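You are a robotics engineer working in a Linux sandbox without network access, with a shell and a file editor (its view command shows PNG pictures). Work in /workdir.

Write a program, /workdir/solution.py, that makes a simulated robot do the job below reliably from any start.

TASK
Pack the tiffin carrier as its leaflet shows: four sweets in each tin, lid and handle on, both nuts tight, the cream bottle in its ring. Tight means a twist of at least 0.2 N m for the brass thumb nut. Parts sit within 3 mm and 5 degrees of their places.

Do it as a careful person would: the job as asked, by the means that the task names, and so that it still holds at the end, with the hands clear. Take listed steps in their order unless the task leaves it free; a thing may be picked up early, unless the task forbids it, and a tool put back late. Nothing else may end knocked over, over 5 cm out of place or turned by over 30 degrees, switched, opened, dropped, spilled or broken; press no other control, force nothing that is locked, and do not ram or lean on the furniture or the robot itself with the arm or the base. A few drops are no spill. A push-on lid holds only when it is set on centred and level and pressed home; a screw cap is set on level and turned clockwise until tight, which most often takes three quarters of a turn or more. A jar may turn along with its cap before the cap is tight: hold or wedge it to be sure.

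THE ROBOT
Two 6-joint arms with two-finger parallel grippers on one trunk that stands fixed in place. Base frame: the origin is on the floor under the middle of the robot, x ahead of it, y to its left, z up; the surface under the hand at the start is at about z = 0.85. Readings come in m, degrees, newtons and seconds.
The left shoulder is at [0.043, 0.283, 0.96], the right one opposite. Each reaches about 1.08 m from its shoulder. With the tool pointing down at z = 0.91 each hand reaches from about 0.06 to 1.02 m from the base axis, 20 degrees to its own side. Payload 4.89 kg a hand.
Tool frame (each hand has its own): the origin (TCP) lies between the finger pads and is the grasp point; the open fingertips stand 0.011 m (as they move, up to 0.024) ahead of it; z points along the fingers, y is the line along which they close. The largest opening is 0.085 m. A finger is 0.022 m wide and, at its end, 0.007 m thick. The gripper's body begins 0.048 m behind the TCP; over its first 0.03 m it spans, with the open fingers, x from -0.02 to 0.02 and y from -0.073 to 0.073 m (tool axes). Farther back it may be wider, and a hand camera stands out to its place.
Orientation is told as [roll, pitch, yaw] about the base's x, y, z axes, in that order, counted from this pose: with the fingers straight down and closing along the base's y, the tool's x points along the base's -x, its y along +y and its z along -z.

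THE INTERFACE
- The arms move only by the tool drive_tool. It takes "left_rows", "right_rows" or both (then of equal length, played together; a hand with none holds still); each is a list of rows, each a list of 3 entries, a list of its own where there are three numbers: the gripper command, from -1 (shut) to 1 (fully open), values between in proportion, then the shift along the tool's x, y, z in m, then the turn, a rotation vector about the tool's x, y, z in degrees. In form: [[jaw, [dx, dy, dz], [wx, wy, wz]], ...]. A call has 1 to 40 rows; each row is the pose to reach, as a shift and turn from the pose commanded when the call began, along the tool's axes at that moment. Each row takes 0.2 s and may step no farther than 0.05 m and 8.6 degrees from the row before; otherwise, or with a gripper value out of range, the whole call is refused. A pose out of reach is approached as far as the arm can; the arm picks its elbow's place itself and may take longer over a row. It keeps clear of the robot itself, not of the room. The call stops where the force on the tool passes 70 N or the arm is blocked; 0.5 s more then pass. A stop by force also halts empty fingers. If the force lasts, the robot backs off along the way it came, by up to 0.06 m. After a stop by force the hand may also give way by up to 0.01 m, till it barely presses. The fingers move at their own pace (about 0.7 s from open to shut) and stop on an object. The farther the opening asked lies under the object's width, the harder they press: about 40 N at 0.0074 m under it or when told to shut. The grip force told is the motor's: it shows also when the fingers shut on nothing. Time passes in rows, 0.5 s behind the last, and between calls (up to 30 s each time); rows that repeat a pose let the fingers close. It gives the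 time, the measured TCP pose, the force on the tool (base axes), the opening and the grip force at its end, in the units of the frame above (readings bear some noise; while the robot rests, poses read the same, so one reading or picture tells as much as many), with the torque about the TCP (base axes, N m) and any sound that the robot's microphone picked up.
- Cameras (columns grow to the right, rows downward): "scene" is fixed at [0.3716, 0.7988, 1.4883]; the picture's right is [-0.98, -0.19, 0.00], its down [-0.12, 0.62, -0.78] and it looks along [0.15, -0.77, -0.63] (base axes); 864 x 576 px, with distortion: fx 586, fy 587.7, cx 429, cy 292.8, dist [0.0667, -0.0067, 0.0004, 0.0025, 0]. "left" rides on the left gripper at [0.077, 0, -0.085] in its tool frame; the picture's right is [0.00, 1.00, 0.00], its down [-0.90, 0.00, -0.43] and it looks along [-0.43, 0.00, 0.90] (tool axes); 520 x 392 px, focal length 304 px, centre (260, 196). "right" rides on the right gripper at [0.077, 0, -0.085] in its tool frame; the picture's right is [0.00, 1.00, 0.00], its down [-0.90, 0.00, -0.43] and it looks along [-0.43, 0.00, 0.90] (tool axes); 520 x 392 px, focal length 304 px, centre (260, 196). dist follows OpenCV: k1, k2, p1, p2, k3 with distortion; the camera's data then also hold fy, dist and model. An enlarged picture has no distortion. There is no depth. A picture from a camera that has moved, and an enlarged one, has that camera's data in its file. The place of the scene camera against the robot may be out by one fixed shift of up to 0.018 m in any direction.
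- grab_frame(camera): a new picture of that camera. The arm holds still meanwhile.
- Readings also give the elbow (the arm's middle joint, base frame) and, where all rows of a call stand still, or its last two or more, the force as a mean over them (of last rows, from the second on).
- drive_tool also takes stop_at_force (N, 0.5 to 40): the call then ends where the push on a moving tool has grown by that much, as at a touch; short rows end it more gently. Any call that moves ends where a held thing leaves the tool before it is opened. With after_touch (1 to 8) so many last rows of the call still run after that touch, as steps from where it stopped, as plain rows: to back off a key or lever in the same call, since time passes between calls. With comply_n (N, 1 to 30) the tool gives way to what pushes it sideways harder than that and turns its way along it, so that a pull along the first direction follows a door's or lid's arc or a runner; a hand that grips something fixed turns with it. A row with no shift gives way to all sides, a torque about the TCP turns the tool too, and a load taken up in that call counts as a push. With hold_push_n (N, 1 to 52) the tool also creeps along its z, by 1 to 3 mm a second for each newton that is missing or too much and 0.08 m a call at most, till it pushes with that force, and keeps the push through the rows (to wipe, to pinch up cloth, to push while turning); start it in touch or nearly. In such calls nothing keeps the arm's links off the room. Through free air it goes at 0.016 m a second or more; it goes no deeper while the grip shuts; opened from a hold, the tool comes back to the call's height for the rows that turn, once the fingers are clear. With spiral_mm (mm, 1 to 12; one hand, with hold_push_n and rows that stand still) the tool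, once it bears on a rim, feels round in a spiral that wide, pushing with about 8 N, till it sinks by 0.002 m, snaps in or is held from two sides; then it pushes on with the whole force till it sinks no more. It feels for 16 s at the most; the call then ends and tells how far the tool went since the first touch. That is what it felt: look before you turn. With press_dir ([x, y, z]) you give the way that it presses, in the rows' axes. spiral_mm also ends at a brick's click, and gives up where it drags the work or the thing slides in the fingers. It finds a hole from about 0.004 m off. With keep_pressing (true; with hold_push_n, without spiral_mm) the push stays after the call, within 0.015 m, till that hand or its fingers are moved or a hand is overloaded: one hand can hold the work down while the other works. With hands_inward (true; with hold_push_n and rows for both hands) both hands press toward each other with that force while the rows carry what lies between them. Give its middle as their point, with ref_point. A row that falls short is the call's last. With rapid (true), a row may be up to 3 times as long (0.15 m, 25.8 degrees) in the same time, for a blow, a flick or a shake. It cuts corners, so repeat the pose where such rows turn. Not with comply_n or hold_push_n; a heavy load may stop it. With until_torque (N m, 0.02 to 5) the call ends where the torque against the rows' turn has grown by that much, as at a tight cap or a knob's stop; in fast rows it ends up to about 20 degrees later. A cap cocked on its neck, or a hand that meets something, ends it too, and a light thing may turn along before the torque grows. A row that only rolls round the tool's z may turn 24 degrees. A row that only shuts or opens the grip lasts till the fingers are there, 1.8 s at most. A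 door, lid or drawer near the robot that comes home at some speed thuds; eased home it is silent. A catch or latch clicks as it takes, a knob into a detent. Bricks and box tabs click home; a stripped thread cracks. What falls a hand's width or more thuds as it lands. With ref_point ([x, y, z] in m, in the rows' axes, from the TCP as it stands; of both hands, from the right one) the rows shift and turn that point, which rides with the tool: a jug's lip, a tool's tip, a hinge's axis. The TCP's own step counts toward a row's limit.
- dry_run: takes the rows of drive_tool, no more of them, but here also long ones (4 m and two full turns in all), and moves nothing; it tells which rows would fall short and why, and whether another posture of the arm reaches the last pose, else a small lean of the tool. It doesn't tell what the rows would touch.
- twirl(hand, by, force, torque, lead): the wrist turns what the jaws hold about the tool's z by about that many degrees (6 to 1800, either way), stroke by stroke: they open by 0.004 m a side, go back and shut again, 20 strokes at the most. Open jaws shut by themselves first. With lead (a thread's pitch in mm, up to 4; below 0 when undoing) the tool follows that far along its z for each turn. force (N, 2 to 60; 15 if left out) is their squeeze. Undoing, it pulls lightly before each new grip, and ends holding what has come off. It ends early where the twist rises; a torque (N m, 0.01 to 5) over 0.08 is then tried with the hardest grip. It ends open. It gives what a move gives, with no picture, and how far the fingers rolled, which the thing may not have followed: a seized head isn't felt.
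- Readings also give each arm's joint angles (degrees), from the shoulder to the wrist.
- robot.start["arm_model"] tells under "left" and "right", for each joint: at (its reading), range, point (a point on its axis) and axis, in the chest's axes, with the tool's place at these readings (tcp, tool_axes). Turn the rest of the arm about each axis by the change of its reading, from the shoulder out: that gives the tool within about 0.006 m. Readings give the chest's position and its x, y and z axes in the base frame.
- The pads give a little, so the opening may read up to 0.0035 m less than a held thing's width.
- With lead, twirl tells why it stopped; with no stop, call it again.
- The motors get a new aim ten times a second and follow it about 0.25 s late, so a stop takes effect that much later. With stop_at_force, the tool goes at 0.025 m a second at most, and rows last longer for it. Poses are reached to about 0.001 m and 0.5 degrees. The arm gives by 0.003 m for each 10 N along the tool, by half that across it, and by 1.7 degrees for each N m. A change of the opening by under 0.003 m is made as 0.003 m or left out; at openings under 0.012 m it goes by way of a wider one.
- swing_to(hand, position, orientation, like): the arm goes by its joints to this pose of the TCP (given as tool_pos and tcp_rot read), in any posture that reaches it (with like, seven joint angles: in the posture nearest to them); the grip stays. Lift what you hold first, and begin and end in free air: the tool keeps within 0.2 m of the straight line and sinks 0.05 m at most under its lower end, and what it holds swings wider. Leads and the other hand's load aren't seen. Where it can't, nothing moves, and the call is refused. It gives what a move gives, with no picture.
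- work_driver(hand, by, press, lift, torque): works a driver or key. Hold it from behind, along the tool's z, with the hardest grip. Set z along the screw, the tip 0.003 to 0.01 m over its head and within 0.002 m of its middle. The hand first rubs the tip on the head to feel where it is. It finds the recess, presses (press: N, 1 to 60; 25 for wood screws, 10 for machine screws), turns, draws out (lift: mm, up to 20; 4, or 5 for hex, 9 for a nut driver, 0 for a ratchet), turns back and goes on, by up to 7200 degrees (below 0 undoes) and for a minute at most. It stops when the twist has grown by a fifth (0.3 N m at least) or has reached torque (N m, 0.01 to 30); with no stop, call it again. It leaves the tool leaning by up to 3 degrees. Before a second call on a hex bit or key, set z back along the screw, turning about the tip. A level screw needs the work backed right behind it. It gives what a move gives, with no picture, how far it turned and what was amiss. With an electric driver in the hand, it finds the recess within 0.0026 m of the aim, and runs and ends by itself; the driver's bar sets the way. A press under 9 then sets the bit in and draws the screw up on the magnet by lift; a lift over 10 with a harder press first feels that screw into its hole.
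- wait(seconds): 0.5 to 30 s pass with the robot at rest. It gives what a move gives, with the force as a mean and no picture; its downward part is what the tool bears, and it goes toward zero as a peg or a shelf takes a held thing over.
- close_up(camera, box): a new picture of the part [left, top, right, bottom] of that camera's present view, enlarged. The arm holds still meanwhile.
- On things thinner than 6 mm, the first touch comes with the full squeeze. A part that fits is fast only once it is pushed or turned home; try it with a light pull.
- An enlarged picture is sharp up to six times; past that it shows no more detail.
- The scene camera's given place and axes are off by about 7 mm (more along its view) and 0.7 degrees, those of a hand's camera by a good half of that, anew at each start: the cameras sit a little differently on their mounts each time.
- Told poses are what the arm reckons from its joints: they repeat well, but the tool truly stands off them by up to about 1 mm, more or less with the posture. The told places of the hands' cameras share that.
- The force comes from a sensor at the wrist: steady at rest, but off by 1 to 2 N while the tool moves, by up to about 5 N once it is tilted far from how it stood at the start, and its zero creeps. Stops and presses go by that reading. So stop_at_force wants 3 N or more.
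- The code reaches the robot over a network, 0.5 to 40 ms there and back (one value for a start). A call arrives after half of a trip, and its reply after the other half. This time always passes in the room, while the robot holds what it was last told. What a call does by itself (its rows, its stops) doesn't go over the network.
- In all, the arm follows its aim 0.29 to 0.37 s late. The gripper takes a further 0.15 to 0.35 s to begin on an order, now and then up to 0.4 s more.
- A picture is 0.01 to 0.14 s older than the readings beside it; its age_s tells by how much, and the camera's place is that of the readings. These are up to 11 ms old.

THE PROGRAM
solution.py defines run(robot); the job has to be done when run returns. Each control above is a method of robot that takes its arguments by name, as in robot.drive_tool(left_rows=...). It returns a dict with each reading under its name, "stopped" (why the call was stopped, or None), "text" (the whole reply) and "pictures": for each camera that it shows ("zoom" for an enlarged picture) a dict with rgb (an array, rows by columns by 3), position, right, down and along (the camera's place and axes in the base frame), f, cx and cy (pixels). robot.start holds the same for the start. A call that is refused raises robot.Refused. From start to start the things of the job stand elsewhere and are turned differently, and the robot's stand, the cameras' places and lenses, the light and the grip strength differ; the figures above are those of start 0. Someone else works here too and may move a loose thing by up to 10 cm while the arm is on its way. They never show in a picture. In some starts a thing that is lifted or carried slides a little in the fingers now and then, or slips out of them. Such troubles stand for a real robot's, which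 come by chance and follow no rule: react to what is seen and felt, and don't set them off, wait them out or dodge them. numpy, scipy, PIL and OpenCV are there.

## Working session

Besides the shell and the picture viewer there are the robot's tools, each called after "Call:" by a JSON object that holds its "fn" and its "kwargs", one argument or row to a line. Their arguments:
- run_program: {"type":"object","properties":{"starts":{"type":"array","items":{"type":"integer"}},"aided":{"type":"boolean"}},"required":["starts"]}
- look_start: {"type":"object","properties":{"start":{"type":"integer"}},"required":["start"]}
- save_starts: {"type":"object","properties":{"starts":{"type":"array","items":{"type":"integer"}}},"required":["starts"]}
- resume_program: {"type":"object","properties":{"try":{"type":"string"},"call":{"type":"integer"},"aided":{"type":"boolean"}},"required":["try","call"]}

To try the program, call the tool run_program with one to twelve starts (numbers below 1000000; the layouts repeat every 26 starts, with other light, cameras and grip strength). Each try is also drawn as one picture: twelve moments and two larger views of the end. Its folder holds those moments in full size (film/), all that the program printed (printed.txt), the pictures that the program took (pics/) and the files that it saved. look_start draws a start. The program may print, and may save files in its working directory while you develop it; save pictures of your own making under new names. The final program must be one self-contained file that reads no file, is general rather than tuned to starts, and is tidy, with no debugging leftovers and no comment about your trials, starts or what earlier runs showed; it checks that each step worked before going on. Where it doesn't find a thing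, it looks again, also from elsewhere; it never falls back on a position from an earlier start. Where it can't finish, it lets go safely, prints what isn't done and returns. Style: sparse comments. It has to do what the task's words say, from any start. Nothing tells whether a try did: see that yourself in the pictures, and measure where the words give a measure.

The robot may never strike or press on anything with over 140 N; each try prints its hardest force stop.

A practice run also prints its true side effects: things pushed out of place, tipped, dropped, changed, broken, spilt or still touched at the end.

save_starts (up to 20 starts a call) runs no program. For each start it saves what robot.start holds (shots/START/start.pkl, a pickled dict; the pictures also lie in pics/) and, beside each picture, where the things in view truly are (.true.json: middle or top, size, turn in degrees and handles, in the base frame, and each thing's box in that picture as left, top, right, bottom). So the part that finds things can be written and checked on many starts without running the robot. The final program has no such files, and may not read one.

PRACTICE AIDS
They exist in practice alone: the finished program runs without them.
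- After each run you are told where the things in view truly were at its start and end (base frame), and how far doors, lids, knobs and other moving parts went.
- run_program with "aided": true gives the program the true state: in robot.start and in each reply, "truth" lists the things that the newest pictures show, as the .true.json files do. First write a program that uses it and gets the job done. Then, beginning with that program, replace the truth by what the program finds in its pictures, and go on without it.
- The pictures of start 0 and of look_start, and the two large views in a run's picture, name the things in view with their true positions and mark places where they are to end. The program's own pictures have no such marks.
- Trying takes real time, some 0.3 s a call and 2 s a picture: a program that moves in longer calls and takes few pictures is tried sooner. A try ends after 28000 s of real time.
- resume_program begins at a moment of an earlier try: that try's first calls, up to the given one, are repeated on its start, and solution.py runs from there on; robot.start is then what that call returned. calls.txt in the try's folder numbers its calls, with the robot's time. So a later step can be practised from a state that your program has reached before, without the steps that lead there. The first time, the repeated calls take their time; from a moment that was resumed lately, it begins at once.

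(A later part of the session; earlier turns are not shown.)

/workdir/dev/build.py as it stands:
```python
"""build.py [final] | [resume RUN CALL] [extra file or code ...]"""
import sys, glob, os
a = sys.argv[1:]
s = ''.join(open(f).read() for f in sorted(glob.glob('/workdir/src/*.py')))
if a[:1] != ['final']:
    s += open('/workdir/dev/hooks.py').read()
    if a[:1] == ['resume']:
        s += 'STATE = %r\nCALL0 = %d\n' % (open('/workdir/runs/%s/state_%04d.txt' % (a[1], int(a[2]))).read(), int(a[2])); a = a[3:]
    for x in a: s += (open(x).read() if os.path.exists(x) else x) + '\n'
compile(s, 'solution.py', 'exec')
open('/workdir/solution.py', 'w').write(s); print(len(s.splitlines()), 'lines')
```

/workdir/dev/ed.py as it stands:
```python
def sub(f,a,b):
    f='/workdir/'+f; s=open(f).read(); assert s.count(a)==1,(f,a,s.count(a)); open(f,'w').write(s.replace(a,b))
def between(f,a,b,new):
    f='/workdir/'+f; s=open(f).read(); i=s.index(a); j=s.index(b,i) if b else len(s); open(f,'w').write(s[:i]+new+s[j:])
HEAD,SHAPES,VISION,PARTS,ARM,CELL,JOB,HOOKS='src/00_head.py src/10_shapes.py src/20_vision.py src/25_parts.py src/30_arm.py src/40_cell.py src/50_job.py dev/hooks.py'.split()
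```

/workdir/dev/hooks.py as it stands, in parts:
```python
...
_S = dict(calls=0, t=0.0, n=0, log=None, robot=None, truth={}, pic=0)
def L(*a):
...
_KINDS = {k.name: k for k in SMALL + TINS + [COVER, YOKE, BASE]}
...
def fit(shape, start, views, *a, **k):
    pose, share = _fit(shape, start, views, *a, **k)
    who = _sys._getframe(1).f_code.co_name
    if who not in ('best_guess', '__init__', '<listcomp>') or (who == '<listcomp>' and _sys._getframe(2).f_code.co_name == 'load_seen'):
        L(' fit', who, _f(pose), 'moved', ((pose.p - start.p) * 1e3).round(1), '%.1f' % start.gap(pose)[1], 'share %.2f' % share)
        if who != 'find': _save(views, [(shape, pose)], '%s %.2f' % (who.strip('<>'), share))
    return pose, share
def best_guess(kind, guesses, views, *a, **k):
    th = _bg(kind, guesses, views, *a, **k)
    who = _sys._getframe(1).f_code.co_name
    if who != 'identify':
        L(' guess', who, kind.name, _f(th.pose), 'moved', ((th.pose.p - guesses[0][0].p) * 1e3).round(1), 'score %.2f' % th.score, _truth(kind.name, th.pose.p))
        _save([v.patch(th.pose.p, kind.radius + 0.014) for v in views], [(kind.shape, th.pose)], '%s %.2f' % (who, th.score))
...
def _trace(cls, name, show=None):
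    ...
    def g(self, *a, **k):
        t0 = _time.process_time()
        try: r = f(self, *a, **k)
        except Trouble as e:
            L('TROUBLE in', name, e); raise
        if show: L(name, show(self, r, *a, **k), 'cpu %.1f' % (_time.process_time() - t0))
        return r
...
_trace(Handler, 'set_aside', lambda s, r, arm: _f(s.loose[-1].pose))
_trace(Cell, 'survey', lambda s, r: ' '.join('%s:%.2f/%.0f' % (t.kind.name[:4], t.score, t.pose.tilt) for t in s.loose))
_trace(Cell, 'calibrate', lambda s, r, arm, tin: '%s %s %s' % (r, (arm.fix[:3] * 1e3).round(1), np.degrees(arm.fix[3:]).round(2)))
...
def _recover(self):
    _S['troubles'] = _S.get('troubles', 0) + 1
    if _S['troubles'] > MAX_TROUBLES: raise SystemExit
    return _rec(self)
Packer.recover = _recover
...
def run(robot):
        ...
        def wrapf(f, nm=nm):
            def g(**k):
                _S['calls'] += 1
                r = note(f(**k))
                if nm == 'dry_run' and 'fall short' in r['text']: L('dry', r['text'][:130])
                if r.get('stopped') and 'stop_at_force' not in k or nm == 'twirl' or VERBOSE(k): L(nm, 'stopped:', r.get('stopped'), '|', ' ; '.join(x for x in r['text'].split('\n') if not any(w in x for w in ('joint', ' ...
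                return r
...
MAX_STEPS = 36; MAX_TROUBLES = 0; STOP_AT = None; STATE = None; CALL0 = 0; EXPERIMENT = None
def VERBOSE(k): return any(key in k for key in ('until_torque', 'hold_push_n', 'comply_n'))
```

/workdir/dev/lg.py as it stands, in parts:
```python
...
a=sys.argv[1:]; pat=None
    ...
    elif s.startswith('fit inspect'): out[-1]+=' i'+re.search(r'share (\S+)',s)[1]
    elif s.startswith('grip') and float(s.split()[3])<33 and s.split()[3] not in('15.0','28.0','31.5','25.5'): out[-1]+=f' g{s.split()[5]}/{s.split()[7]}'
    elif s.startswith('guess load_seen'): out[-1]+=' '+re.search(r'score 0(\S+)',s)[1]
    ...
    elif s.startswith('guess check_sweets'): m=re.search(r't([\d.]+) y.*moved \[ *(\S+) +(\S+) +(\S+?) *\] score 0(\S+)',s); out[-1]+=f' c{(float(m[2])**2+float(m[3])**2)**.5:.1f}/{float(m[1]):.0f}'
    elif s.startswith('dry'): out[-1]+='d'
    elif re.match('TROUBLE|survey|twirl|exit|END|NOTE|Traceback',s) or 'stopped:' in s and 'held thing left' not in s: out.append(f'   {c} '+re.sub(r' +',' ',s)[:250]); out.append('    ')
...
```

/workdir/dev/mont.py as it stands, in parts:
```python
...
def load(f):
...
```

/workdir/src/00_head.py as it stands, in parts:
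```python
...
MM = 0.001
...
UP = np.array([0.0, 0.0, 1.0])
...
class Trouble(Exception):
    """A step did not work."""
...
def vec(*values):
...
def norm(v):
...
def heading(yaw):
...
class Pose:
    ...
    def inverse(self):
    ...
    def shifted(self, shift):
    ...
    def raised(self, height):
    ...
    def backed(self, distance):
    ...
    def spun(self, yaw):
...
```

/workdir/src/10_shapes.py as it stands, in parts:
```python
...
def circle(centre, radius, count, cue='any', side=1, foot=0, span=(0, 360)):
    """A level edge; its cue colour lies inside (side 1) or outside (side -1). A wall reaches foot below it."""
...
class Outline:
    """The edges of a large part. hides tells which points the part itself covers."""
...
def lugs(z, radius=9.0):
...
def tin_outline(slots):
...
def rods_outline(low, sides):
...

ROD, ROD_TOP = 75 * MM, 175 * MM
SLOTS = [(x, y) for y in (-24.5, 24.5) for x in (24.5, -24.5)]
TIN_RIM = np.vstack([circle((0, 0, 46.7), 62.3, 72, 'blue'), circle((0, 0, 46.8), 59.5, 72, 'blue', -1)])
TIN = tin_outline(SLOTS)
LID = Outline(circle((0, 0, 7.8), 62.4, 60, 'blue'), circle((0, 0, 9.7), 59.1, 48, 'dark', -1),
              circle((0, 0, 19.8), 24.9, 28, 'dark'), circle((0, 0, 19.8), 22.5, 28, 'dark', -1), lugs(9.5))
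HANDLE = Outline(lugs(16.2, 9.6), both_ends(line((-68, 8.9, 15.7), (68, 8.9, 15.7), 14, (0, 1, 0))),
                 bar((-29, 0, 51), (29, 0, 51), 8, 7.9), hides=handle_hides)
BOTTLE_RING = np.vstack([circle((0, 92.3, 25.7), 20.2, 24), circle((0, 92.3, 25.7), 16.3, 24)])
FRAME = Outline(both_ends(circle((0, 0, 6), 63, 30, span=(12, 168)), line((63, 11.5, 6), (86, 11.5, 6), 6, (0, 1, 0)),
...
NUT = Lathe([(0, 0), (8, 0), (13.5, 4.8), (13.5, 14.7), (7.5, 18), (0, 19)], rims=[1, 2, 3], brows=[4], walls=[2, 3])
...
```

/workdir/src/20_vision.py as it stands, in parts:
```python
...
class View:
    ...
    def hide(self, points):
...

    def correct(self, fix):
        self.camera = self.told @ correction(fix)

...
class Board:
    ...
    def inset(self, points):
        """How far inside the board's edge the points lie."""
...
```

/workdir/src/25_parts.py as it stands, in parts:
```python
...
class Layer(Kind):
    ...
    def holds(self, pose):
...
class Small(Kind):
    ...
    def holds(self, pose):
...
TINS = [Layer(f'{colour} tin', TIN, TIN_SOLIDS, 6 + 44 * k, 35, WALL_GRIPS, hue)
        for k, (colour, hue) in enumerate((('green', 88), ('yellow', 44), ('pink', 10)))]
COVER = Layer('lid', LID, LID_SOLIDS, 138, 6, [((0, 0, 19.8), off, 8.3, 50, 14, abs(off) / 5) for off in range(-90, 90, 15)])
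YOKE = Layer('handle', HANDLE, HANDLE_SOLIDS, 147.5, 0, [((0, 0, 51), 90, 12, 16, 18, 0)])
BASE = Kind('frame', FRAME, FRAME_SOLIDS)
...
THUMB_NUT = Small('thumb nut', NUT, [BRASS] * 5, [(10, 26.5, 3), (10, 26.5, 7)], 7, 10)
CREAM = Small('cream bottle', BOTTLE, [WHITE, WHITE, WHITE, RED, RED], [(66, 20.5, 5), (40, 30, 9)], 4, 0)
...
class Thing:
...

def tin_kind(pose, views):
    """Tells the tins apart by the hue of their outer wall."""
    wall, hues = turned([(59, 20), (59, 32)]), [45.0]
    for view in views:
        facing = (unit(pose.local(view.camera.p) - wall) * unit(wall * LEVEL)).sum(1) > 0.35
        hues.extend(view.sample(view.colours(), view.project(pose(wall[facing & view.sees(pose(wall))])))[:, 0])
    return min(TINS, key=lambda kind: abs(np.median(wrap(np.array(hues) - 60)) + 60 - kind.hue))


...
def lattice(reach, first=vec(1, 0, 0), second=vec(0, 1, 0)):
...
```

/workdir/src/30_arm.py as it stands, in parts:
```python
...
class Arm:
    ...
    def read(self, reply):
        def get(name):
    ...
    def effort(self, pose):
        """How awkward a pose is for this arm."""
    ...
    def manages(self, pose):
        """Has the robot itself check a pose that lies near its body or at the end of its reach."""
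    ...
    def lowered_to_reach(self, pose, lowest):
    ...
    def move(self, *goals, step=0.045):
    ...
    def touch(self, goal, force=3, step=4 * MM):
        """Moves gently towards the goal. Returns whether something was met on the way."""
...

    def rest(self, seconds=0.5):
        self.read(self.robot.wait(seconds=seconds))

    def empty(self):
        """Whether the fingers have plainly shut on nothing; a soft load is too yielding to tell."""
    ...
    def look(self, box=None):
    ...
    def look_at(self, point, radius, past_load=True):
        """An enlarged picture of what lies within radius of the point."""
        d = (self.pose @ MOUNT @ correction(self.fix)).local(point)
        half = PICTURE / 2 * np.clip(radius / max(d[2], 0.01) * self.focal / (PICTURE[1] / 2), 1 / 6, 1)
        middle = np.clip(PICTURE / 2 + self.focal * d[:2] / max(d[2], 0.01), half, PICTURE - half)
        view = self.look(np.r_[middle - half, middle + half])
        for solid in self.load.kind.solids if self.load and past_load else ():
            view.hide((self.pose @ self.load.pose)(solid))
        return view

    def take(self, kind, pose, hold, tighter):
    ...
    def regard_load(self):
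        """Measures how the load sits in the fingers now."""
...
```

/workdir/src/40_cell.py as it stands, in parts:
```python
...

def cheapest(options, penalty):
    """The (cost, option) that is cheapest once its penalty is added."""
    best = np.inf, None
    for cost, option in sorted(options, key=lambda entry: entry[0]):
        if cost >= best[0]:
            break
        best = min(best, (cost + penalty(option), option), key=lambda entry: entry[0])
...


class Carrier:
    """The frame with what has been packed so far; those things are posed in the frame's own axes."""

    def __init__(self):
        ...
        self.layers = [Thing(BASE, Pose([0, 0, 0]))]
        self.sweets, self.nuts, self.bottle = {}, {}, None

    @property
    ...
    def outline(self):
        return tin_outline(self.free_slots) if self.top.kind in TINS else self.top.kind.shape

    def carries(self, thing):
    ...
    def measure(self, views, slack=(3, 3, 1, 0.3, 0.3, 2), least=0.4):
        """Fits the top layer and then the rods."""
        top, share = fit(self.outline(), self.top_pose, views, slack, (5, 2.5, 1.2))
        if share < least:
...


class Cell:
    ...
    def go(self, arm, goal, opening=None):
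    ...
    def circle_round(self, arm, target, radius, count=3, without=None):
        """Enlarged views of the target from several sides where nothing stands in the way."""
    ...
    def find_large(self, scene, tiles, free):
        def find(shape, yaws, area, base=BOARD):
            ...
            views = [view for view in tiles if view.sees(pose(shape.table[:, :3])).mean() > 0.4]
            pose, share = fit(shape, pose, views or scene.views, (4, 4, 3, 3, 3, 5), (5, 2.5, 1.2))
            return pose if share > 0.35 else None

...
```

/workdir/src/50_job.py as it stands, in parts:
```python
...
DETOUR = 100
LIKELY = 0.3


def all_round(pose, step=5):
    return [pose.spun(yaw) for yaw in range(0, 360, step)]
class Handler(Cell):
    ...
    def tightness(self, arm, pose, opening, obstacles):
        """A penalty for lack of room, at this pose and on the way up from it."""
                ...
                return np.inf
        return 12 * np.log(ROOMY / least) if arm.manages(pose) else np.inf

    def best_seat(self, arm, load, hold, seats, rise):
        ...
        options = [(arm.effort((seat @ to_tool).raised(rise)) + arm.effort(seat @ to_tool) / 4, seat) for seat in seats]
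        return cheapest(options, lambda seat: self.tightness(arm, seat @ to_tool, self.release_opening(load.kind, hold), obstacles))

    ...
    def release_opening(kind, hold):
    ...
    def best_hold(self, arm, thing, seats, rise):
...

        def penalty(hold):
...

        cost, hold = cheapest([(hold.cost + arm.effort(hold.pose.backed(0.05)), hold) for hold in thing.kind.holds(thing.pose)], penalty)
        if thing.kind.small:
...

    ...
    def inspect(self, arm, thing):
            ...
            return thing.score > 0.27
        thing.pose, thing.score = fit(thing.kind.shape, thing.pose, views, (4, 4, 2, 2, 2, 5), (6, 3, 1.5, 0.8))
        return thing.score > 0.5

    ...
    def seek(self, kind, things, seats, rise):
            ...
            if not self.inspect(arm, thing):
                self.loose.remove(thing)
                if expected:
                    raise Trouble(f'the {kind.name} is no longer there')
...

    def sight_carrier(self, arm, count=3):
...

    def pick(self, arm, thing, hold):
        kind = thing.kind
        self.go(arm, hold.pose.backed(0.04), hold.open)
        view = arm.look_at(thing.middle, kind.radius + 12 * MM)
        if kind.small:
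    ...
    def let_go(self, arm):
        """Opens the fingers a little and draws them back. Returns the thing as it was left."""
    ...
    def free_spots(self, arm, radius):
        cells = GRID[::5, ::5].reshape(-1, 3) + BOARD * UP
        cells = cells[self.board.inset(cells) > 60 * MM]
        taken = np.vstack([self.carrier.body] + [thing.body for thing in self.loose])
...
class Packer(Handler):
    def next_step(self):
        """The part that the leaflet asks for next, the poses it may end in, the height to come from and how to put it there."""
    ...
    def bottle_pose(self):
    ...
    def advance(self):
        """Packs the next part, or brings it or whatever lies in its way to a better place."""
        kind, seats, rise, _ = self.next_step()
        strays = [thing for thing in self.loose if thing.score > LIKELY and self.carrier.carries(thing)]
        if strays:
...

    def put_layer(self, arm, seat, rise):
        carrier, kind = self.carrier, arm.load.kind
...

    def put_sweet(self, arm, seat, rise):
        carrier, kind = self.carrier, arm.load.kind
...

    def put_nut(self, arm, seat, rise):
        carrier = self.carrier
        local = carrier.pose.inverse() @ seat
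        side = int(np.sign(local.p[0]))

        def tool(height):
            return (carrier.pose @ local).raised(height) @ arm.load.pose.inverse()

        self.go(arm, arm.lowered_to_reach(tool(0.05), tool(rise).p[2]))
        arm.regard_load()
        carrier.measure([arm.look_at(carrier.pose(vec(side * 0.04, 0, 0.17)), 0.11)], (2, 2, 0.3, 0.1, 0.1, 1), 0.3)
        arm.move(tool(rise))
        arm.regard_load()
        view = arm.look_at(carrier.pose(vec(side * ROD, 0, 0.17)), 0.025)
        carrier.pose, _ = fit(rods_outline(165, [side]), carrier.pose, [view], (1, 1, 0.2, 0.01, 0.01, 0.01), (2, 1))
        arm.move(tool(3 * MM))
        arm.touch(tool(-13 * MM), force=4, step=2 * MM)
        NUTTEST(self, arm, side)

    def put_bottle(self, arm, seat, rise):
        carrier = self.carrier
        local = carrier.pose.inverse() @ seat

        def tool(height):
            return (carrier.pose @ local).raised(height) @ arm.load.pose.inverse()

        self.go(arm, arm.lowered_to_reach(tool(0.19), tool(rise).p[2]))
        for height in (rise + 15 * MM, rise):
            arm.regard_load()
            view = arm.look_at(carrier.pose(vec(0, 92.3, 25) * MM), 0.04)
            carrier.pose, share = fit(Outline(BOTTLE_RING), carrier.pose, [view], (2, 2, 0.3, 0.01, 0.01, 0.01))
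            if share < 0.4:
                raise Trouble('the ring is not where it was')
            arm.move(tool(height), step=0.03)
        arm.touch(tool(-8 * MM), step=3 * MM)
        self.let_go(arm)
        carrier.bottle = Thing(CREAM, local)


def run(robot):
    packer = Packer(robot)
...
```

```bash
cd /workdir/dev; python3 - <<'E'
from ed import *
# shapes
sub(SHAPES,"TIN = tin_outline(SLOTS)\n","TIN = tin_outline(SLOTS)\nTIN_LUGS, LID_LUGS = Outline(lugs(38.2), hides=tin_hides), Outline(lugs(9.5))\n")
sub(SHAPES,"BOTTLE_RING = np.vstack","HANDLE_ON_LID = Outline(HANDLE.table, circle((0, 0, -1.7), 62.4, 60, 'blue'), hides=handle_hides)\nBOTTLE_RING = np.vstack")
sub(PARTS,"LID_SOLIDS, 138, 6,","LID_SOLIDS, 136.7, 6,")
sub(PARTS,"HANDLE_SOLIDS, 147.5, 0,","HANDLE_SOLIDS, 146.2, 0,")
sub(PARTS,"def tin_kind(",'''def fit_large(shape, start, views, slack):
    """Fits a large part. Only the lugs tell how a tin or the lid is turned, so they are sought all round."""
    pose, share = fit(shape, start, views, slack, (6, 3, 1.5))
    if shape in (TIN, LID):
        ears, step = (TIN_LUGS, 90) if shape is TIN else (LID_LUGS, 4)
        fits = [fit(ears, pose.spun(yaw), views, (0.3, 0.3, 0.3, 0.2, 0.2, 2), (3, 1)) for yaw in range(0, 180, step)]
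        pose = max(fits, key=lambda entry: entry[1])[0]
    return fit(shape, pose, views, (2, 2, 2, 2, 2, 2), (1.5, 0.8)) if share else (pose, share)


def tin_kind(''')
sub(CELL,"pose, share = fit(shape, pose, views or scene.views, (4, 4, 3, 3, 3, 5), (5, 2.5, 1.2))","pose, share = fit_large(shape, pose, views or scene.views, (4, 4, 3, 3, 3, 5))")
sub(JOB,"fit(thing.kind.shape, thing.pose, views, (4, 4, 2, 2, 2, 5), (6, 3, 1.5, 0.8))","fit_large(thing.kind.shape, thing.pose, views, (4, 4, 2, 2, 2, 5))")
between(CELL,"def cheapest(","\n\nclass Carrier",'''def cheapest(options, penalty, allowed=lambda option: True):
    """The allowed (cost, option) that is cheapest once its penalty is added."""
    best = np.inf, None
    for cost, option in sorted(options, key=lambda entry: entry[0]):
        if cost >= best[0]:
            break
        total = cost + penalty(option)
        if total < best[0] and allowed(option):
            best = total, option
    return best
''')
sub(JOB," if arm.manages(pose) else np.inf\n","\n")
sub(JOB,"        return cheapest(options, lambda seat: self.tightness(arm, seat @ to_tool, self.release_opening(load.kind, hold), obstacles))","""        return cheapest(options, lambda seat: self.tightness(arm, seat @ to_tool, self.release_opening(load.kind, hold), obstacles),
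                        lambda seat: arm.manages(seat @ to_tool))""")
sub(JOB,"        cost, hold = cheapest([(hold.cost + arm.effort(hold.pose.backed(0.05)), hold) for hold in thing.kind.holds(thing.pose)], penalty)","""        options = [(hold.cost + arm.effort(hold.pose.backed(0.05)), hold) for hold in thing.kind.holds(thing.pose)]
        cost, hold = cheapest(options, penalty, lambda hold: arm.manages(hold.pose))""")
sub(CELL,"        self.sweets, self.nuts, self.bottle = {}, {}, None\n","        self.sweets, self.nuts, self.tight, self.bottle = {}, {}, False, None\n")
sub(CELL,"        return tin_outline(self.free_slots) if self.top.kind in TINS else self.top.kind.shape\n","""        if self.top.kind in TINS:
            return tin_outline(self.free_slots)
        return HANDLE_ON_LID if self.top.kind is YOKE else self.top.kind.shape
""")
sub(CELL,'''        top, share = fit(self.outline(), self.top_pose, views''','''        views = [view.without(self.pose(nut.body) for nut in self.nuts.values()) for view in views]
        top, share = fit(self.outline(), self.top_pose, views''')
sub(VISION,"    def correct(self, fix):",'''    def without(self, solids):
        view = copy.copy(self)
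        view.clear = self.clear.copy()
        for solid in solids:
            view.hide(solid)
        return view

    def correct(self, fix):''')
sub(ARM,'''        for solid in self.load.kind.solids if self.load and past_load else ():
            view.hide((self.pose @ self.load.pose)(solid))
        return view
''','''        return view.without(map(self.pose @ self.load.pose, self.load.kind.solids)) if self.load and past_load else view
''')
sub(ARM,'''    def rest(self, seconds=0.5):
        self.read(self.robot.wait(seconds=seconds))
''','''    def twirl(self, angle, torque):
        """Screws down what lies between the jaws. Returns how far they turned, and whether they met the torque."""
        rolled, stopped = 0, None
        for _ in range(4):
            if angle - rolled > 20 and not stopped:
                reply = self.read(self.robot.twirl(hand=self.side, by=angle - rolled, force=15, torque=torque, lead=PITCH / MM))
                rolled, stopped = rolled + abs(reply.get('fingers rolled', 0)), reply['stopped']
        self.aim, self.opening = self.pose, max(self.width, 39 * MM)
        return rolled, 'torque asked' in (stopped or '')
''')
sub(SHAPES,"ROD, ROD_TOP = 75 * MM, 175 * MM","ROD, ROD_TOP, NUT_SEAT, PITCH = 75 * MM, 175 * MM, 162.4 * MM, 1 * MM")
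sub(JOB,"self.board.inset(cells) > 60 * MM","self.board.inset(cells) > 75 * MM")
# pick split
between(JOB,"    def pick(self","        view = arm.look_at(thing.middle, kind.radius + 12",'''    def close_in(self, arm, thing, hold):
        """Brings the open fingers round a thing, aiming by a last look. Returns where the thing was seen."""
        kind = thing.kind
        self.go(arm, hold.pose.backed(0.04), hold.open)
''')
sub(JOB,'''        self.loose.remove(thing)
        arm.take(kind, pose, hold,''','''        return pose

    def pick(self, arm, thing, hold):
        kind, pose = thing.kind, self.close_in(arm, thing, hold)
        self.loose.remove(thing)
        arm.take(kind, pose, hold,''')
between(JOB,"    def put_layer(self","    def put_sweet",'''    def guide(self, arm, seat):
        """A function that gives the tool's pose for the load at a height over its seat, as both were last seen."""
        local = self.carrier.pose.inverse() @ seat
        return lambda height, shift=0: (self.carrier.pose @ local).raised(height).shifted(shift) @ arm.load.pose.inverse()

    def put_layer(self, arm, seat, rise):
        carrier, kind, tool = self.carrier, arm.load.kind, self.guide(arm, seat)
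        self.go(arm, arm.lowered_to_reach(tool(rise + 20 * MM), tool(rise).p[2]))
        for shift in NUDGES:
            arm.regard_load()
            carrier.measure([arm.look_at(carrier.pose(UP * 0.12), 0.15)], (1, 1, 0.3, 0.1, 0.1, 0.3), 0.3)
            arm.move(tool(rise, shift))
            if not arm.touch(tool(rise - 17 * MM, shift), step=2 * MM) or arm.empty():
                break
            arm.move(tool(rise, shift))
        else:
            raise Trouble(f'the {kind.name} does not go on the rods')
        for shift in NUDGES[:2] + NUDGES:
            arm.touch(tool(-5 * MM, shift), force=5)
            height = arm.pose.p[2] - tool(0).p[2]
            if height < 2 * MM or arm.empty():
                break
            arm.move(tool(height + 2 * MM, shift))
        else:
            raise Trouble(f'the {kind.name} sticks on the rods')
        self.let_go(arm)
        self.check_layer(arm, kind)

    def check_layer(self, arm, kind):
        """Counts a layer as packed if it is seen on its seat, and else as loose."""
        carrier, views = self.carrier, self.sight_carrier(arm)
        seat = carrier.pose.raised(kind.seat)
        pose, share = fit(kind.shape, seat, views, (2, 2, 3, 2, 2, 2), (5, 2.5, 1.2))
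        if share < 0.45:
            raise Trouble(f'the {kind.name} is not on the carrier')
        if abs(pose.p[2] - seat.p[2]) > 2.5 * MM or pose.tilt > 2.5:
            self.loose.append(Thing(kind, pose))
        else:
            carrier.layers.append(Thing(kind, carrier.pose.inverse() @ pose))
            carrier.sweets = {}
            carrier.measure(views)

''')
sub(JOB,"LIKELY = 0.3\n","LIKELY = 0.3\nSNUG, TIGHT = 0.1, 0.28\nNUDGES = [0, 0] + [1.5 * MM * heading(yaw) for yaw in range(0, 360, 60)]\n")
between(JOB,"    def put_nut(self","\n\ndef run",'''    def put_nut(self, arm, seat, rise):
        """Runs a nut down until it nearly bears; tightened alone, it would lever the lid up."""
        carrier, tool = self.carrier, self.guide(arm, seat)
        side = int(np.sign(carrier.pose.local(seat.p)[0]))
        self.go(arm, arm.lowered_to_reach(tool(0.05), tool(rise).p[2]))
        arm.regard_load()
        carrier.measure([arm.look_at(carrier.pose(vec(side * 0.04, 0, 0.17)), 0.11)], (2, 2, 0.3, 0.1, 0.1, 1), 0.3)
        for shift in NUDGES:
            arm.move(tool(rise))
            arm.regard_load()
            view = arm.look_at(carrier.pose(vec(side * ROD, 0, 0.17)), 0.025)
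            carrier.pose, _ = fit(rods_outline(165, [side]), carrier.pose, [view], (1, 1, 0.2, 0.01, 0.01, 0.01), (2, 1))
            arm.move(tool(4 * MM, shift))
            arm.touch(tool(-11 * MM, shift), force=4, step=2 * MM)
            if arm.pose.p[2] < tool(-3.5 * MM).p[2]:
                break
        else:
            raise Trouble('the nut does not go on the rod')
        arm.twirl(1700, SNUG)
        self.let_go(arm)
        carrier.nuts[side] = Thing(THUMB_NUT, Pose([side * ROD, 0, NUT_SEAT + NUT.height / 2]))
        self.check_nuts(arm)

    def check_nuts(self, arm):
        """Returns the widest gap that is seen under a nut."""
        carrier, views = self.carrier, self.sight_carrier(arm)
        carrier.measure(views, (4, 4, 1.5, 1, 1, 5))
        for side, nut in list(carrier.nuts.items()):
            guess = carrier.pose @ nut.pose, 1, (1.5, 1.5, 3, 1, 1, 0.1)
            found = best_guess(THUMB_NUT, [guess], views, np.outer(np.arange(-4, 9, 2) * MM, UP))
            if found.score < 0.2:
                del carrier.nuts[side]
                raise Trouble('a nut is not on its rod')
            nut.pose = carrier.pose.inverse() @ found.pose
        return max(nut.pose.p[2] for nut in carrier.nuts.values()) - NUT.height / 2 - NUT_SEAT

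    def turn_nut(self, side, angle, torque):
        nut = Thing(THUMB_NUT, Pose(self.carrier.pose(self.carrier.nuts[side].pose.p)))
        options = [(arm.effort(hold.pose.backed(0.05)) + 10 * arm.parked, (arm, hold))
                   for arm in self.arms for hold in THUMB_NUT.holds(nut.pose) if hold.cost < 1]
        arm, hold = min(options, key=lambda entry: entry[0])[1]
        self.close_in(arm, nut, hold)
        rolled, met = arm.twirl(angle, torque)
        arm.move(arm.aim.backed(0.04), step=0.015)
        return arm, rolled, met

    def tighten_nuts(self):
        """Tightens the nuts in turn, gently at first, until neither gives any more."""
        nuts, firm = self.carrier.nuts, 0
        order = sorted(nuts, key=lambda side: -nuts[side].pose.p[2])
        for torque, side in zip([SNUG] * 2 + [TIGHT] * 6, itertools.cycle(order)):
            arm, rolled, met = self.turn_nut(side, 900 if torque == SNUG else 360, torque)
            self.check_nuts(arm)
            firm = (firm * (rolled < 30) + 1) * (met and torque == TIGHT)
            if firm == 2:
                self.carrier.tight = self.check_nuts(arm) < 2.5 * MM and self.carrier.top.pose.tilt < 2.5
                break
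        if not self.carrier.tight:
            raise Trouble('the nuts are not tight')

    def put_bottle(self, arm, seat, rise):
        carrier, tool = self.carrier, self.guide(arm, seat)
        self.go(arm, arm.lowered_to_reach(tool(0.19), tool(rise).p[2]))
        for height in (rise + 15 * MM, rise):
            arm.regard_load()
            view = arm.look_at(carrier.pose(vec(0, 92.3, 25) * MM), 0.04)
            carrier.pose, share = fit(Outline(BOTTLE_RING), carrier.pose, [view], (2, 2, 0.3, 0.01, 0.01, 0.01))
            if share < 0.4:
                raise Trouble('the ring is not where it was')
            arm.move(tool(height), step=0.03)
        for shift in NUDGES[1:]:
            arm.move(tool(28 * MM, shift))
            arm.touch(tool(-6 * MM, shift), step=3 * MM)
            if arm.pose.p[2] < tool(6 * MM).p[2]:
                break
        else:
            raise Trouble('the bottle does not go into its ring')
        self.let_go(arm)
        seat = self.bottle_pose()
        found = best_guess(CREAM, [(seat, 1, (2, 2, 3, 3, 3, 0.1))], self.circle_round(arm, seat.p, 0.06), lattice(2 * MM))
        if found.score < 0.2 or norm(found.pose.p - seat.p) > 4 * MM:
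            raise Trouble('the bottle is not in its ring')
        carrier.bottle = Thing(CREAM, carrier.pose.inverse() @ found.pose)
''')
sub(JOB,'''        kind, seats, rise, _ = self.next_step()
        strays =''','''        if not self.carrier.bare_rods and not self.carrier.tight:
            return self.tighten_nuts()
        kind, seats, rise, _ = self.next_step()
        strays =''')
sub(HOOKS,"if r.get('stopped') and 'stop_at_force' not in k or nm == 'twirl' or VERBOSE(k): L(","if nm == 'twirl': L('twirl', k['by'], k['torque'], 'rolled', r.get('fingers rolled'), 'strokes', r.get('strokes'), r['stopped'], [(x, r[x]) for x in r if 'sound' in x])\n                elif r.get('stopped') and 'stop_at_force' not in k or VERBOSE(k): L(")
sub(HOOKS,"    if who not in ('best_guess', '__init__', '<listcomp>')","    if who == 'fit_large' and a[1:] != ((1.5, 0.8),): return pose, share\n    if who == 'fit_large': who = _sys._getframe(2).f_code.co_name\n    if who not in ('best_guess', '__init__', '<listcomp>')")
sub(HOOKS,"    _S['troubles'] = _S.get('troubles', 0) + 1\n","    _S['troubles'] = _S.get('troubles', 0) + 1\n    L('TROUBLE ->', _sys.exc_info()[1])\n")
sub(HOOKS,"        except Trouble as e:\n            L('TROUBLE in', name, e); raise","        except Trouble as e:\n            L('trouble in', name, e); raise")
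sub(HOOKS,"_trace(Cell, 'survey', lambda s, r: ' '.join('%s:%.2f/%.0f' % (t.kind.name[:4], t.score, t.pose.tilt) for t in s.loose))","_trace(Cell, 'survey', lambda s, r: ' | '.join('%s %s' % (k.name[:3], ' '.join('%.0f' % (t.score * 100) + ('/%.0f' % t.pose.tilt) * int(t.pose.tilt > 3) for t in sorted(s.loose, key=lambda t: -t.score) if t.kind is k and t.score > 0.2)) for k in _KINDS.values() if any(t.kind is k for t in s.loose)))")
sub('dev/lg.py',"    elif s.startswith('dry')","    elif s.startswith('guess check_nuts') or s.startswith('guess put_bottle'): m=re.search(r'\\(\\S+ \\S+ (\\S+) t.*score 0(\\S+)',s); out[-1]+=f' z{float(m[1])-858:.1f}s{m[2]}'\n    elif s.startswith('fit check_layer'): m=re.search(r't([\\d.]+) y.*moved (\\[.*\\]).*share (\\S+)',s); out[-1]+=f' L{m[2]}t{m[1]} {m[3]}'\n    elif s.startswith('dry')")
sub('dev/lg.py',"float(s.split()[3])<33 and s.split()[3] not in('15.0','28.0','31.5','25.5')","float(s.split()[7])>0.25")
E
cat > exp_skip.py <<'E'
Carrier.free_slots = property(lambda s: [])
_ol = Carrier.outline
Carrier.outline = lambda s: TIN if s.top.kind in TINS else _ol(s)
MAX_TROUBLES = 3; MAX_STEPS = 14
E
cd ..; python3 dev/build.py dev/exp_skip.py
```

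```text
1845 lines
```

Call:
{"fn": "run_program", "kwargs": {
  "starts": [26,33,48,41]
}}

```text
start 26: the program ran to its end; ended at 670 s after 548 calls; force stops 0; side effects: pinto nut0 is still touched; picture: runs/024_start26/film.png
truly, at the start (base frame, m): tiffin frame middle [0.641, -0.02, 0.945], turned -90.0 degrees; green tiffin tin middle [0.745, 0.326, 0.882], turned -3.0 degrees; coconut pudding middle [0.753, -0.393, 0.868], turned 162.0 degrees; coconut pudding middle [0.627, -0.43, 0.864], turned 136.0 degrees; coconut pudding middle [0.558, -0.153, 0.868], turned 10.0 degrees; coconut pudding middle [0.433, -0.014, 0.865], turned -98.0 degrees; yellow tiffin tin middle [0.67, 0.155, 0.882], turned 0.0 degrees; golden yolk sweet middle [0.681, -0.363, 0.871], turned 90.0 degrees; golden yolk sweet middle [0.656, -0.291, 0.871], turned -108.0 degrees; golden yolk sweet middle [0.784, -0.245, 0.867], turned -84.0 degrees; golden yolk sweet middle [0.686, -0.214, 0.871], turned 31.0 degrees; pink tiffin tin middle [0.495, -0.359, 0.882], turned 90.0 degrees; flower dumpling middle [0.578, -0.233, 0.871], turned -159.0 degrees; flower dumpling middle [0.728, -0.278, 0.871], turned 89.0 degrees; flower dumpling middle [0.788, -0.104, 0.863], turned -104.0 degrees; flower dumpling middle [0.745, -0.165, 0.871], turned 141.0 degrees
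truly, at the end (base frame, m): tiffin frame middle [0.642, -0.02, 0.945], turned -90.0 degrees; green tiffin tin middle [0.666, -0.02, 0.888], turned -90.0 degrees; coconut pudding middle [0.753, -0.393, 0.868], turned 162.0 degrees; coconut pudding middle [0.627, -0.43, 0.864], turned 136.0 degrees; coconut pudding middle [0.558, -0.153, 0.868], turned 10.0 degrees; coconut pudding middle [0.432, -0.014, 0.865], turned -98.0 degrees; yellow tiffin tin middle [0.666, -0.02, 0.932], turned 90.0 degrees; golden yolk sweet middle [0.681, -0.363, 0.871], turned 90.0 degrees; golden yolk sweet middle [0.656, -0.291, 0.871], turned -108.0 degrees; golden yolk sweet middle [0.785, -0.245, 0.867], turned -83.0 degrees; golden yolk sweet middle [0.686, -0.214, 0.871], turned 31.0 degrees; pink tiffin tin middle [0.666, -0.02, 0.976], turned -90.0 degrees; flower dumpling middle [0.578, -0.233, 0.871], turned -159.0 degrees; flower dumpling middle [0.728, -0.278, 0.871], turned 89.0 degrees; flower dumpling middle [0.788, -0.104, 0.863], turned -104.0 degrees; flower dumpling middle [0.745, -0.165, 0.871], turned 141.0 degrees
Trying again: the right arm did not arrive (stopped in row 5 (right hand): the held thing left the tool; the commanded pose is now the measured one)
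Trying again: there is no room to set the thumb nut down
34, in run
    try: (EXPERIMENT or _run)(robot)
         ~~~~~~~~~~~~~~~~~~~~^^^^^^^
  File "solution.py", line 1695, in run
    packer.recover()
    ~~~~~~~~~~~~~~^^
  File "solution.py", line 1807, in _recover
    return _rec(self)
  File "solution.py", line 1473, in recover
    self.set_aside(arm)
    ~~~~~~~~~~~~~~^^^^^
  File "solution.py", line 1781, in g
    try: r = f(self, *a, **k)
             ~^^^^^^^^^^^^^^^
  File "solution.py", line 1461, in set_aside
    raise Trouble(f'there is no room to set the {kind.name} down')
<run_path>.Trouble: there is no room to set the thumb nut down

start 33: the program ran to its end; ended at 760 s after 781 calls; force stops 0; side effects: none; picture: runs/024_start33/film.png
truly, at the start (base frame, m): tiffin frame middle [0.591, -0.02, 0.945], turned -90.0 degrees; green tiffin tin middle [0.666, 0.34, 0.882], turned -56.0 degrees; coconut pudding middle [0.566, -0.402, 0.868], turned -128.0 degrees; coconut pudding middle [0.567, -0.297, 0.868], turned 107.0 degrees; coconut pudding middle [0.494, -0.2, 0.868], turned -1.0 degrees; coconut pudding middle [0.577, -0.171, 0.868], turned -171.0 degrees; yellow tiffin tin middle [0.62, 0.155, 0.882], turned 0.0 degrees; golden yolk sweet middle [0.631, -0.363, 0.871], turned 90.0 degrees; golden yolk sweet middle [0.631, -0.297, 0.871], turned 107.0 degrees; golden yolk sweet middle [0.633, -0.184, 0.871], turned 98.0 degrees; golden yolk sweet middle [0.732, -0.095, 0.867], turned -22.0 degrees; pink tiffin tin middle [0.424, -0.384, 0.882], turned 148.0 degrees; flower dumpling middle [0.695, -0.363, 0.871], turned 90.0 degrees; flower dumpling middle [0.715, -0.292, 0.871], turned 172.0 degrees; flower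 dumpling middle [0.695, -0.231, 0.871], turned 124.0 degrees; flower dumpling middle [0.695, -0.165, 0.871], turned 141.0 degrees
truly, at the end (base frame, m): tiffin frame middle [0.591, -0.019, 0.945], turned -90.0 degrees; green tiffin tin middle [0.616, -0.019, 0.888], turned -90.0 degrees; coconut pudding middle [0.567, -0.297, 0.868], turned 107.0 degrees; coconut pudding middle [0.494, -0.2, 0.868], turned -1.0 degrees; coconut pudding middle [0.577, -0.171, 0.868], turned -171.0 degrees; yellow tiffin tin middle [0.614, -0.02, 0.932], turned -90.0 degrees; golden yolk sweet middle [0.631, -0.297, 0.871], turned 107.0 degrees; golden yolk sweet middle [0.633, -0.184, 0.871], turned 98.0 degrees; golden yolk sweet middle [0.732, -0.095, 0.867], turned -21.0 degrees; pink tiffin tin middle [0.616, -0.02, 0.976], turned -90.0 degrees; flower dumpling middle [0.695, -0.363, 0.871], turned 90.0 degrees; flower dumpling middle [0.715, -0.292, 0.871], turned 172.0 degrees; flower dumpling middle [0.695, -0.231, 0.871], turned 124.0 degrees; flower dumpling middle [0.695, -0.165, 0.871], turned 141.0 degrees; blue tiffin lid middle [0.615, -0.02, 1.005], turned -90.0 degrees; tiffin handle middle [0.615, -0.02, 1.033], turned 90.0 degrees
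Trying again: the lid does not go on the rods
Trying again: the right arm did not arrive (stopped in row 4 (right hand): the held thing left the tool; the commanded pose is now the measured one)
Trying again: the left arm did not arrive (stopped in row 5 (left hand): the held thing left the tool; the commanded pose is now the measured one)
Trying again: the right arm did not arrive (stopped in row 6 (right hand): the held thing left the tool; the commanded pose is now the measured one)

start 48: the program ran to its end; ended at 685 s after 790 calls; force stops 0; side effects: pinto nut0 is still touched; picture: runs/024_start48/film.png
truly, at the start (base frame, m): tiffin frame middle [0.591, 0.03, 0.945], turned -90.0 degrees; green tiffin tin middle [0.654, 0.4, 0.882], turned -49.0 degrees; coconut pudding middle [0.551, -0.31, 0.868], turned 37.0 degrees; coconut pudding middle [0.561, -0.363, 0.868], turned -5.0 degrees; coconut pudding middle [0.567, -0.181, 0.868], turned 124.0 degrees; coconut pudding middle [0.553, -0.113, 0.868], turned -83.0 degrees; yellow tiffin tin middle [0.62, 0.205, 0.882], turned 0.0 degrees; golden yolk sweet middle [0.631, -0.313, 0.871], turned 90.0 degrees; golden yolk sweet middle [0.631, -0.247, 0.871], turned 107.0 degrees; golden yolk sweet middle [0.631, -0.181, 0.871], turned 124.0 degrees; golden yolk sweet middle [0.669, -0.108, 0.871], turned -29.0 degrees; pink tiffin tin middle [0.418, -0.302, 0.882], turned -65.0 degrees; flower dumpling middle [0.695, -0.313, 0.871], turned 90.0 degrees; flower dumpling middle [0.695, -0.247, 0.871], turned 107.0 degrees; flower dumpling middle [0.695, -0.181, 0.871], turned 124.0 degrees; flower dumpling middle [0.74, -0.104, 0.863], turned 4.0 degrees
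truly, at the end (base frame, m): tiffin frame middle [0.591, 0.03, 0.945], turned -90.0 degrees; green tiffin tin middle [0.616, 0.031, 0.888], turned -90.0 degrees; coconut pudding middle [0.551, -0.31, 0.868], turned 37.0 degrees; coconut pudding middle [0.561, -0.363, 0.868], turned -5.0 degrees; coconut pudding middle [0.567, -0.181, 0.868], turned 124.0 degrees; coconut pudding middle [0.553, -0.113, 0.868], turned -83.0 degrees; yellow tiffin tin middle [0.616, 0.03, 0.932], turned -90.0 degrees; golden yolk sweet middle [0.631, -0.313, 0.871], turned 90.0 degrees; golden yolk sweet middle [0.631, -0.247, 0.871], turned 107.0 degrees; golden yolk sweet middle [0.631, -0.181, 0.871], turned 124.0 degrees; golden yolk sweet middle [0.669, -0.108, 0.871], turned -29.0 degrees; pink tiffin tin middle [0.615, 0.03, 0.976], turned 90.0 degrees; flower dumpling middle [0.695, -0.313, 0.871], turned 90.0 degrees; flower dumpling middle [0.695, -0.247, 0.871], turned 107.0 degrees; flower dumpling middle [0.695, -0.181, 0.871], turned 124.0 degrees; flower dumpling middle [0.74, -0.104, 0.863], turned 4.0 degrees
Trying again: the carrier is not where it was
Trying again: the left arm did not arrive (stopped in row 10 (left hand): the held thing left the tool; the commanded pose is now the measured one)
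Trying again: the nut does not go on the rod
Trying again: the nut does not go on the rod

start 41: the program ran to its end; ended at 827 s after 901 calls; force stops 0; side effects: none; picture: runs/024_start41/film.png
truly, at the start (base frame, m): tiffin frame middle [0.491, -0.07, 0.945], turned -90.0 degrees; green tiffin tin middle [0.53, 0.31, 0.882], turned -66.0 degrees; coconut pudding middle [0.28, -0.188, 0.865], turned 53.0 degrees; coconut pudding middle [0.508, -0.42, 0.868], turned 65.0 degrees; coconut pudding middle [0.462, -0.365, 0.868], turned 177.0 degrees; coconut pudding middle [0.413, -0.252, 0.868], turned -5.0 degrees; yellow tiffin tin middle [0.52, 0.105, 0.882], turned 0.0 degrees; golden yolk sweet middle [0.279, -0.245, 0.867], turned -163.0 degrees; golden yolk sweet middle [0.531, -0.347, 0.871], turned 107.0 degrees; golden yolk sweet middle [0.531, -0.223, 0.871], turned 1.0 degrees; golden yolk sweet middle [0.634, -0.135, 0.867], turned -40.0 degrees; pink tiffin tin middle [0.358, -0.385, 0.882], turned -90.0 degrees; flower dumpling middle [0.632, -0.42, 0.867], turned -18.0 degrees; flower dumpling middle [0.643, -0.34, 0.863], turned -5.0 degrees; flower dumpling middle [0.595, -0.281, 0.871], turned 124.0 degrees; flower dumpling middle [0.595, -0.215, 0.871], turned 141.0 degrees
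truly, at the end (base frame, m): tiffin frame middle [0.492, -0.069, 0.945], turned -90.0 degrees; green tiffin tin middle [0.517, -0.069, 0.888], turned -91.0 degrees; coconut pudding middle [0.28, -0.188, 0.864], turned 52.0 degrees; coconut pudding middle [0.508, -0.42, 0.868], turned 65.0 degrees; coconut pudding middle [0.462, -0.365, 0.868], turned 177.0 degrees; coconut pudding middle [0.413, -0.252, 0.868], turned -5.0 degrees; yellow tiffin tin middle [0.517, -0.069, 0.932], turned -91.0 degrees; golden yolk sweet middle [0.279, -0.245, 0.867], turned -164.0 degrees; golden yolk sweet middle [0.531, -0.347, 0.871], turned 107.0 degrees; golden yolk sweet middle [0.531, -0.223, 0.871], turned 1.0 degrees; golden yolk sweet middle [0.635, -0.135, 0.867], turned -40.0 degrees; pink tiffin tin middle [0.516, -0.069, 0.976], turned 90.0 degrees; flower dumpling middle [0.632, -0.42, 0.867], turned -18.0 degrees; flower dumpling middle [0.643, -0.34, 0.863], turned -5.0 degrees; flower dumpling middle [0.595, -0.281, 0.871], turned 124.0 degrees; flower dumpling middle [0.595, -0.215, 0.871], turned 141.0 degrees
Trying again: no thumb nut was found that can be taken
Trying again: no thumb nut was found that can be taken
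Trying again: a view is out of reach
Trying again: no thumb nut was found that can be taken
```

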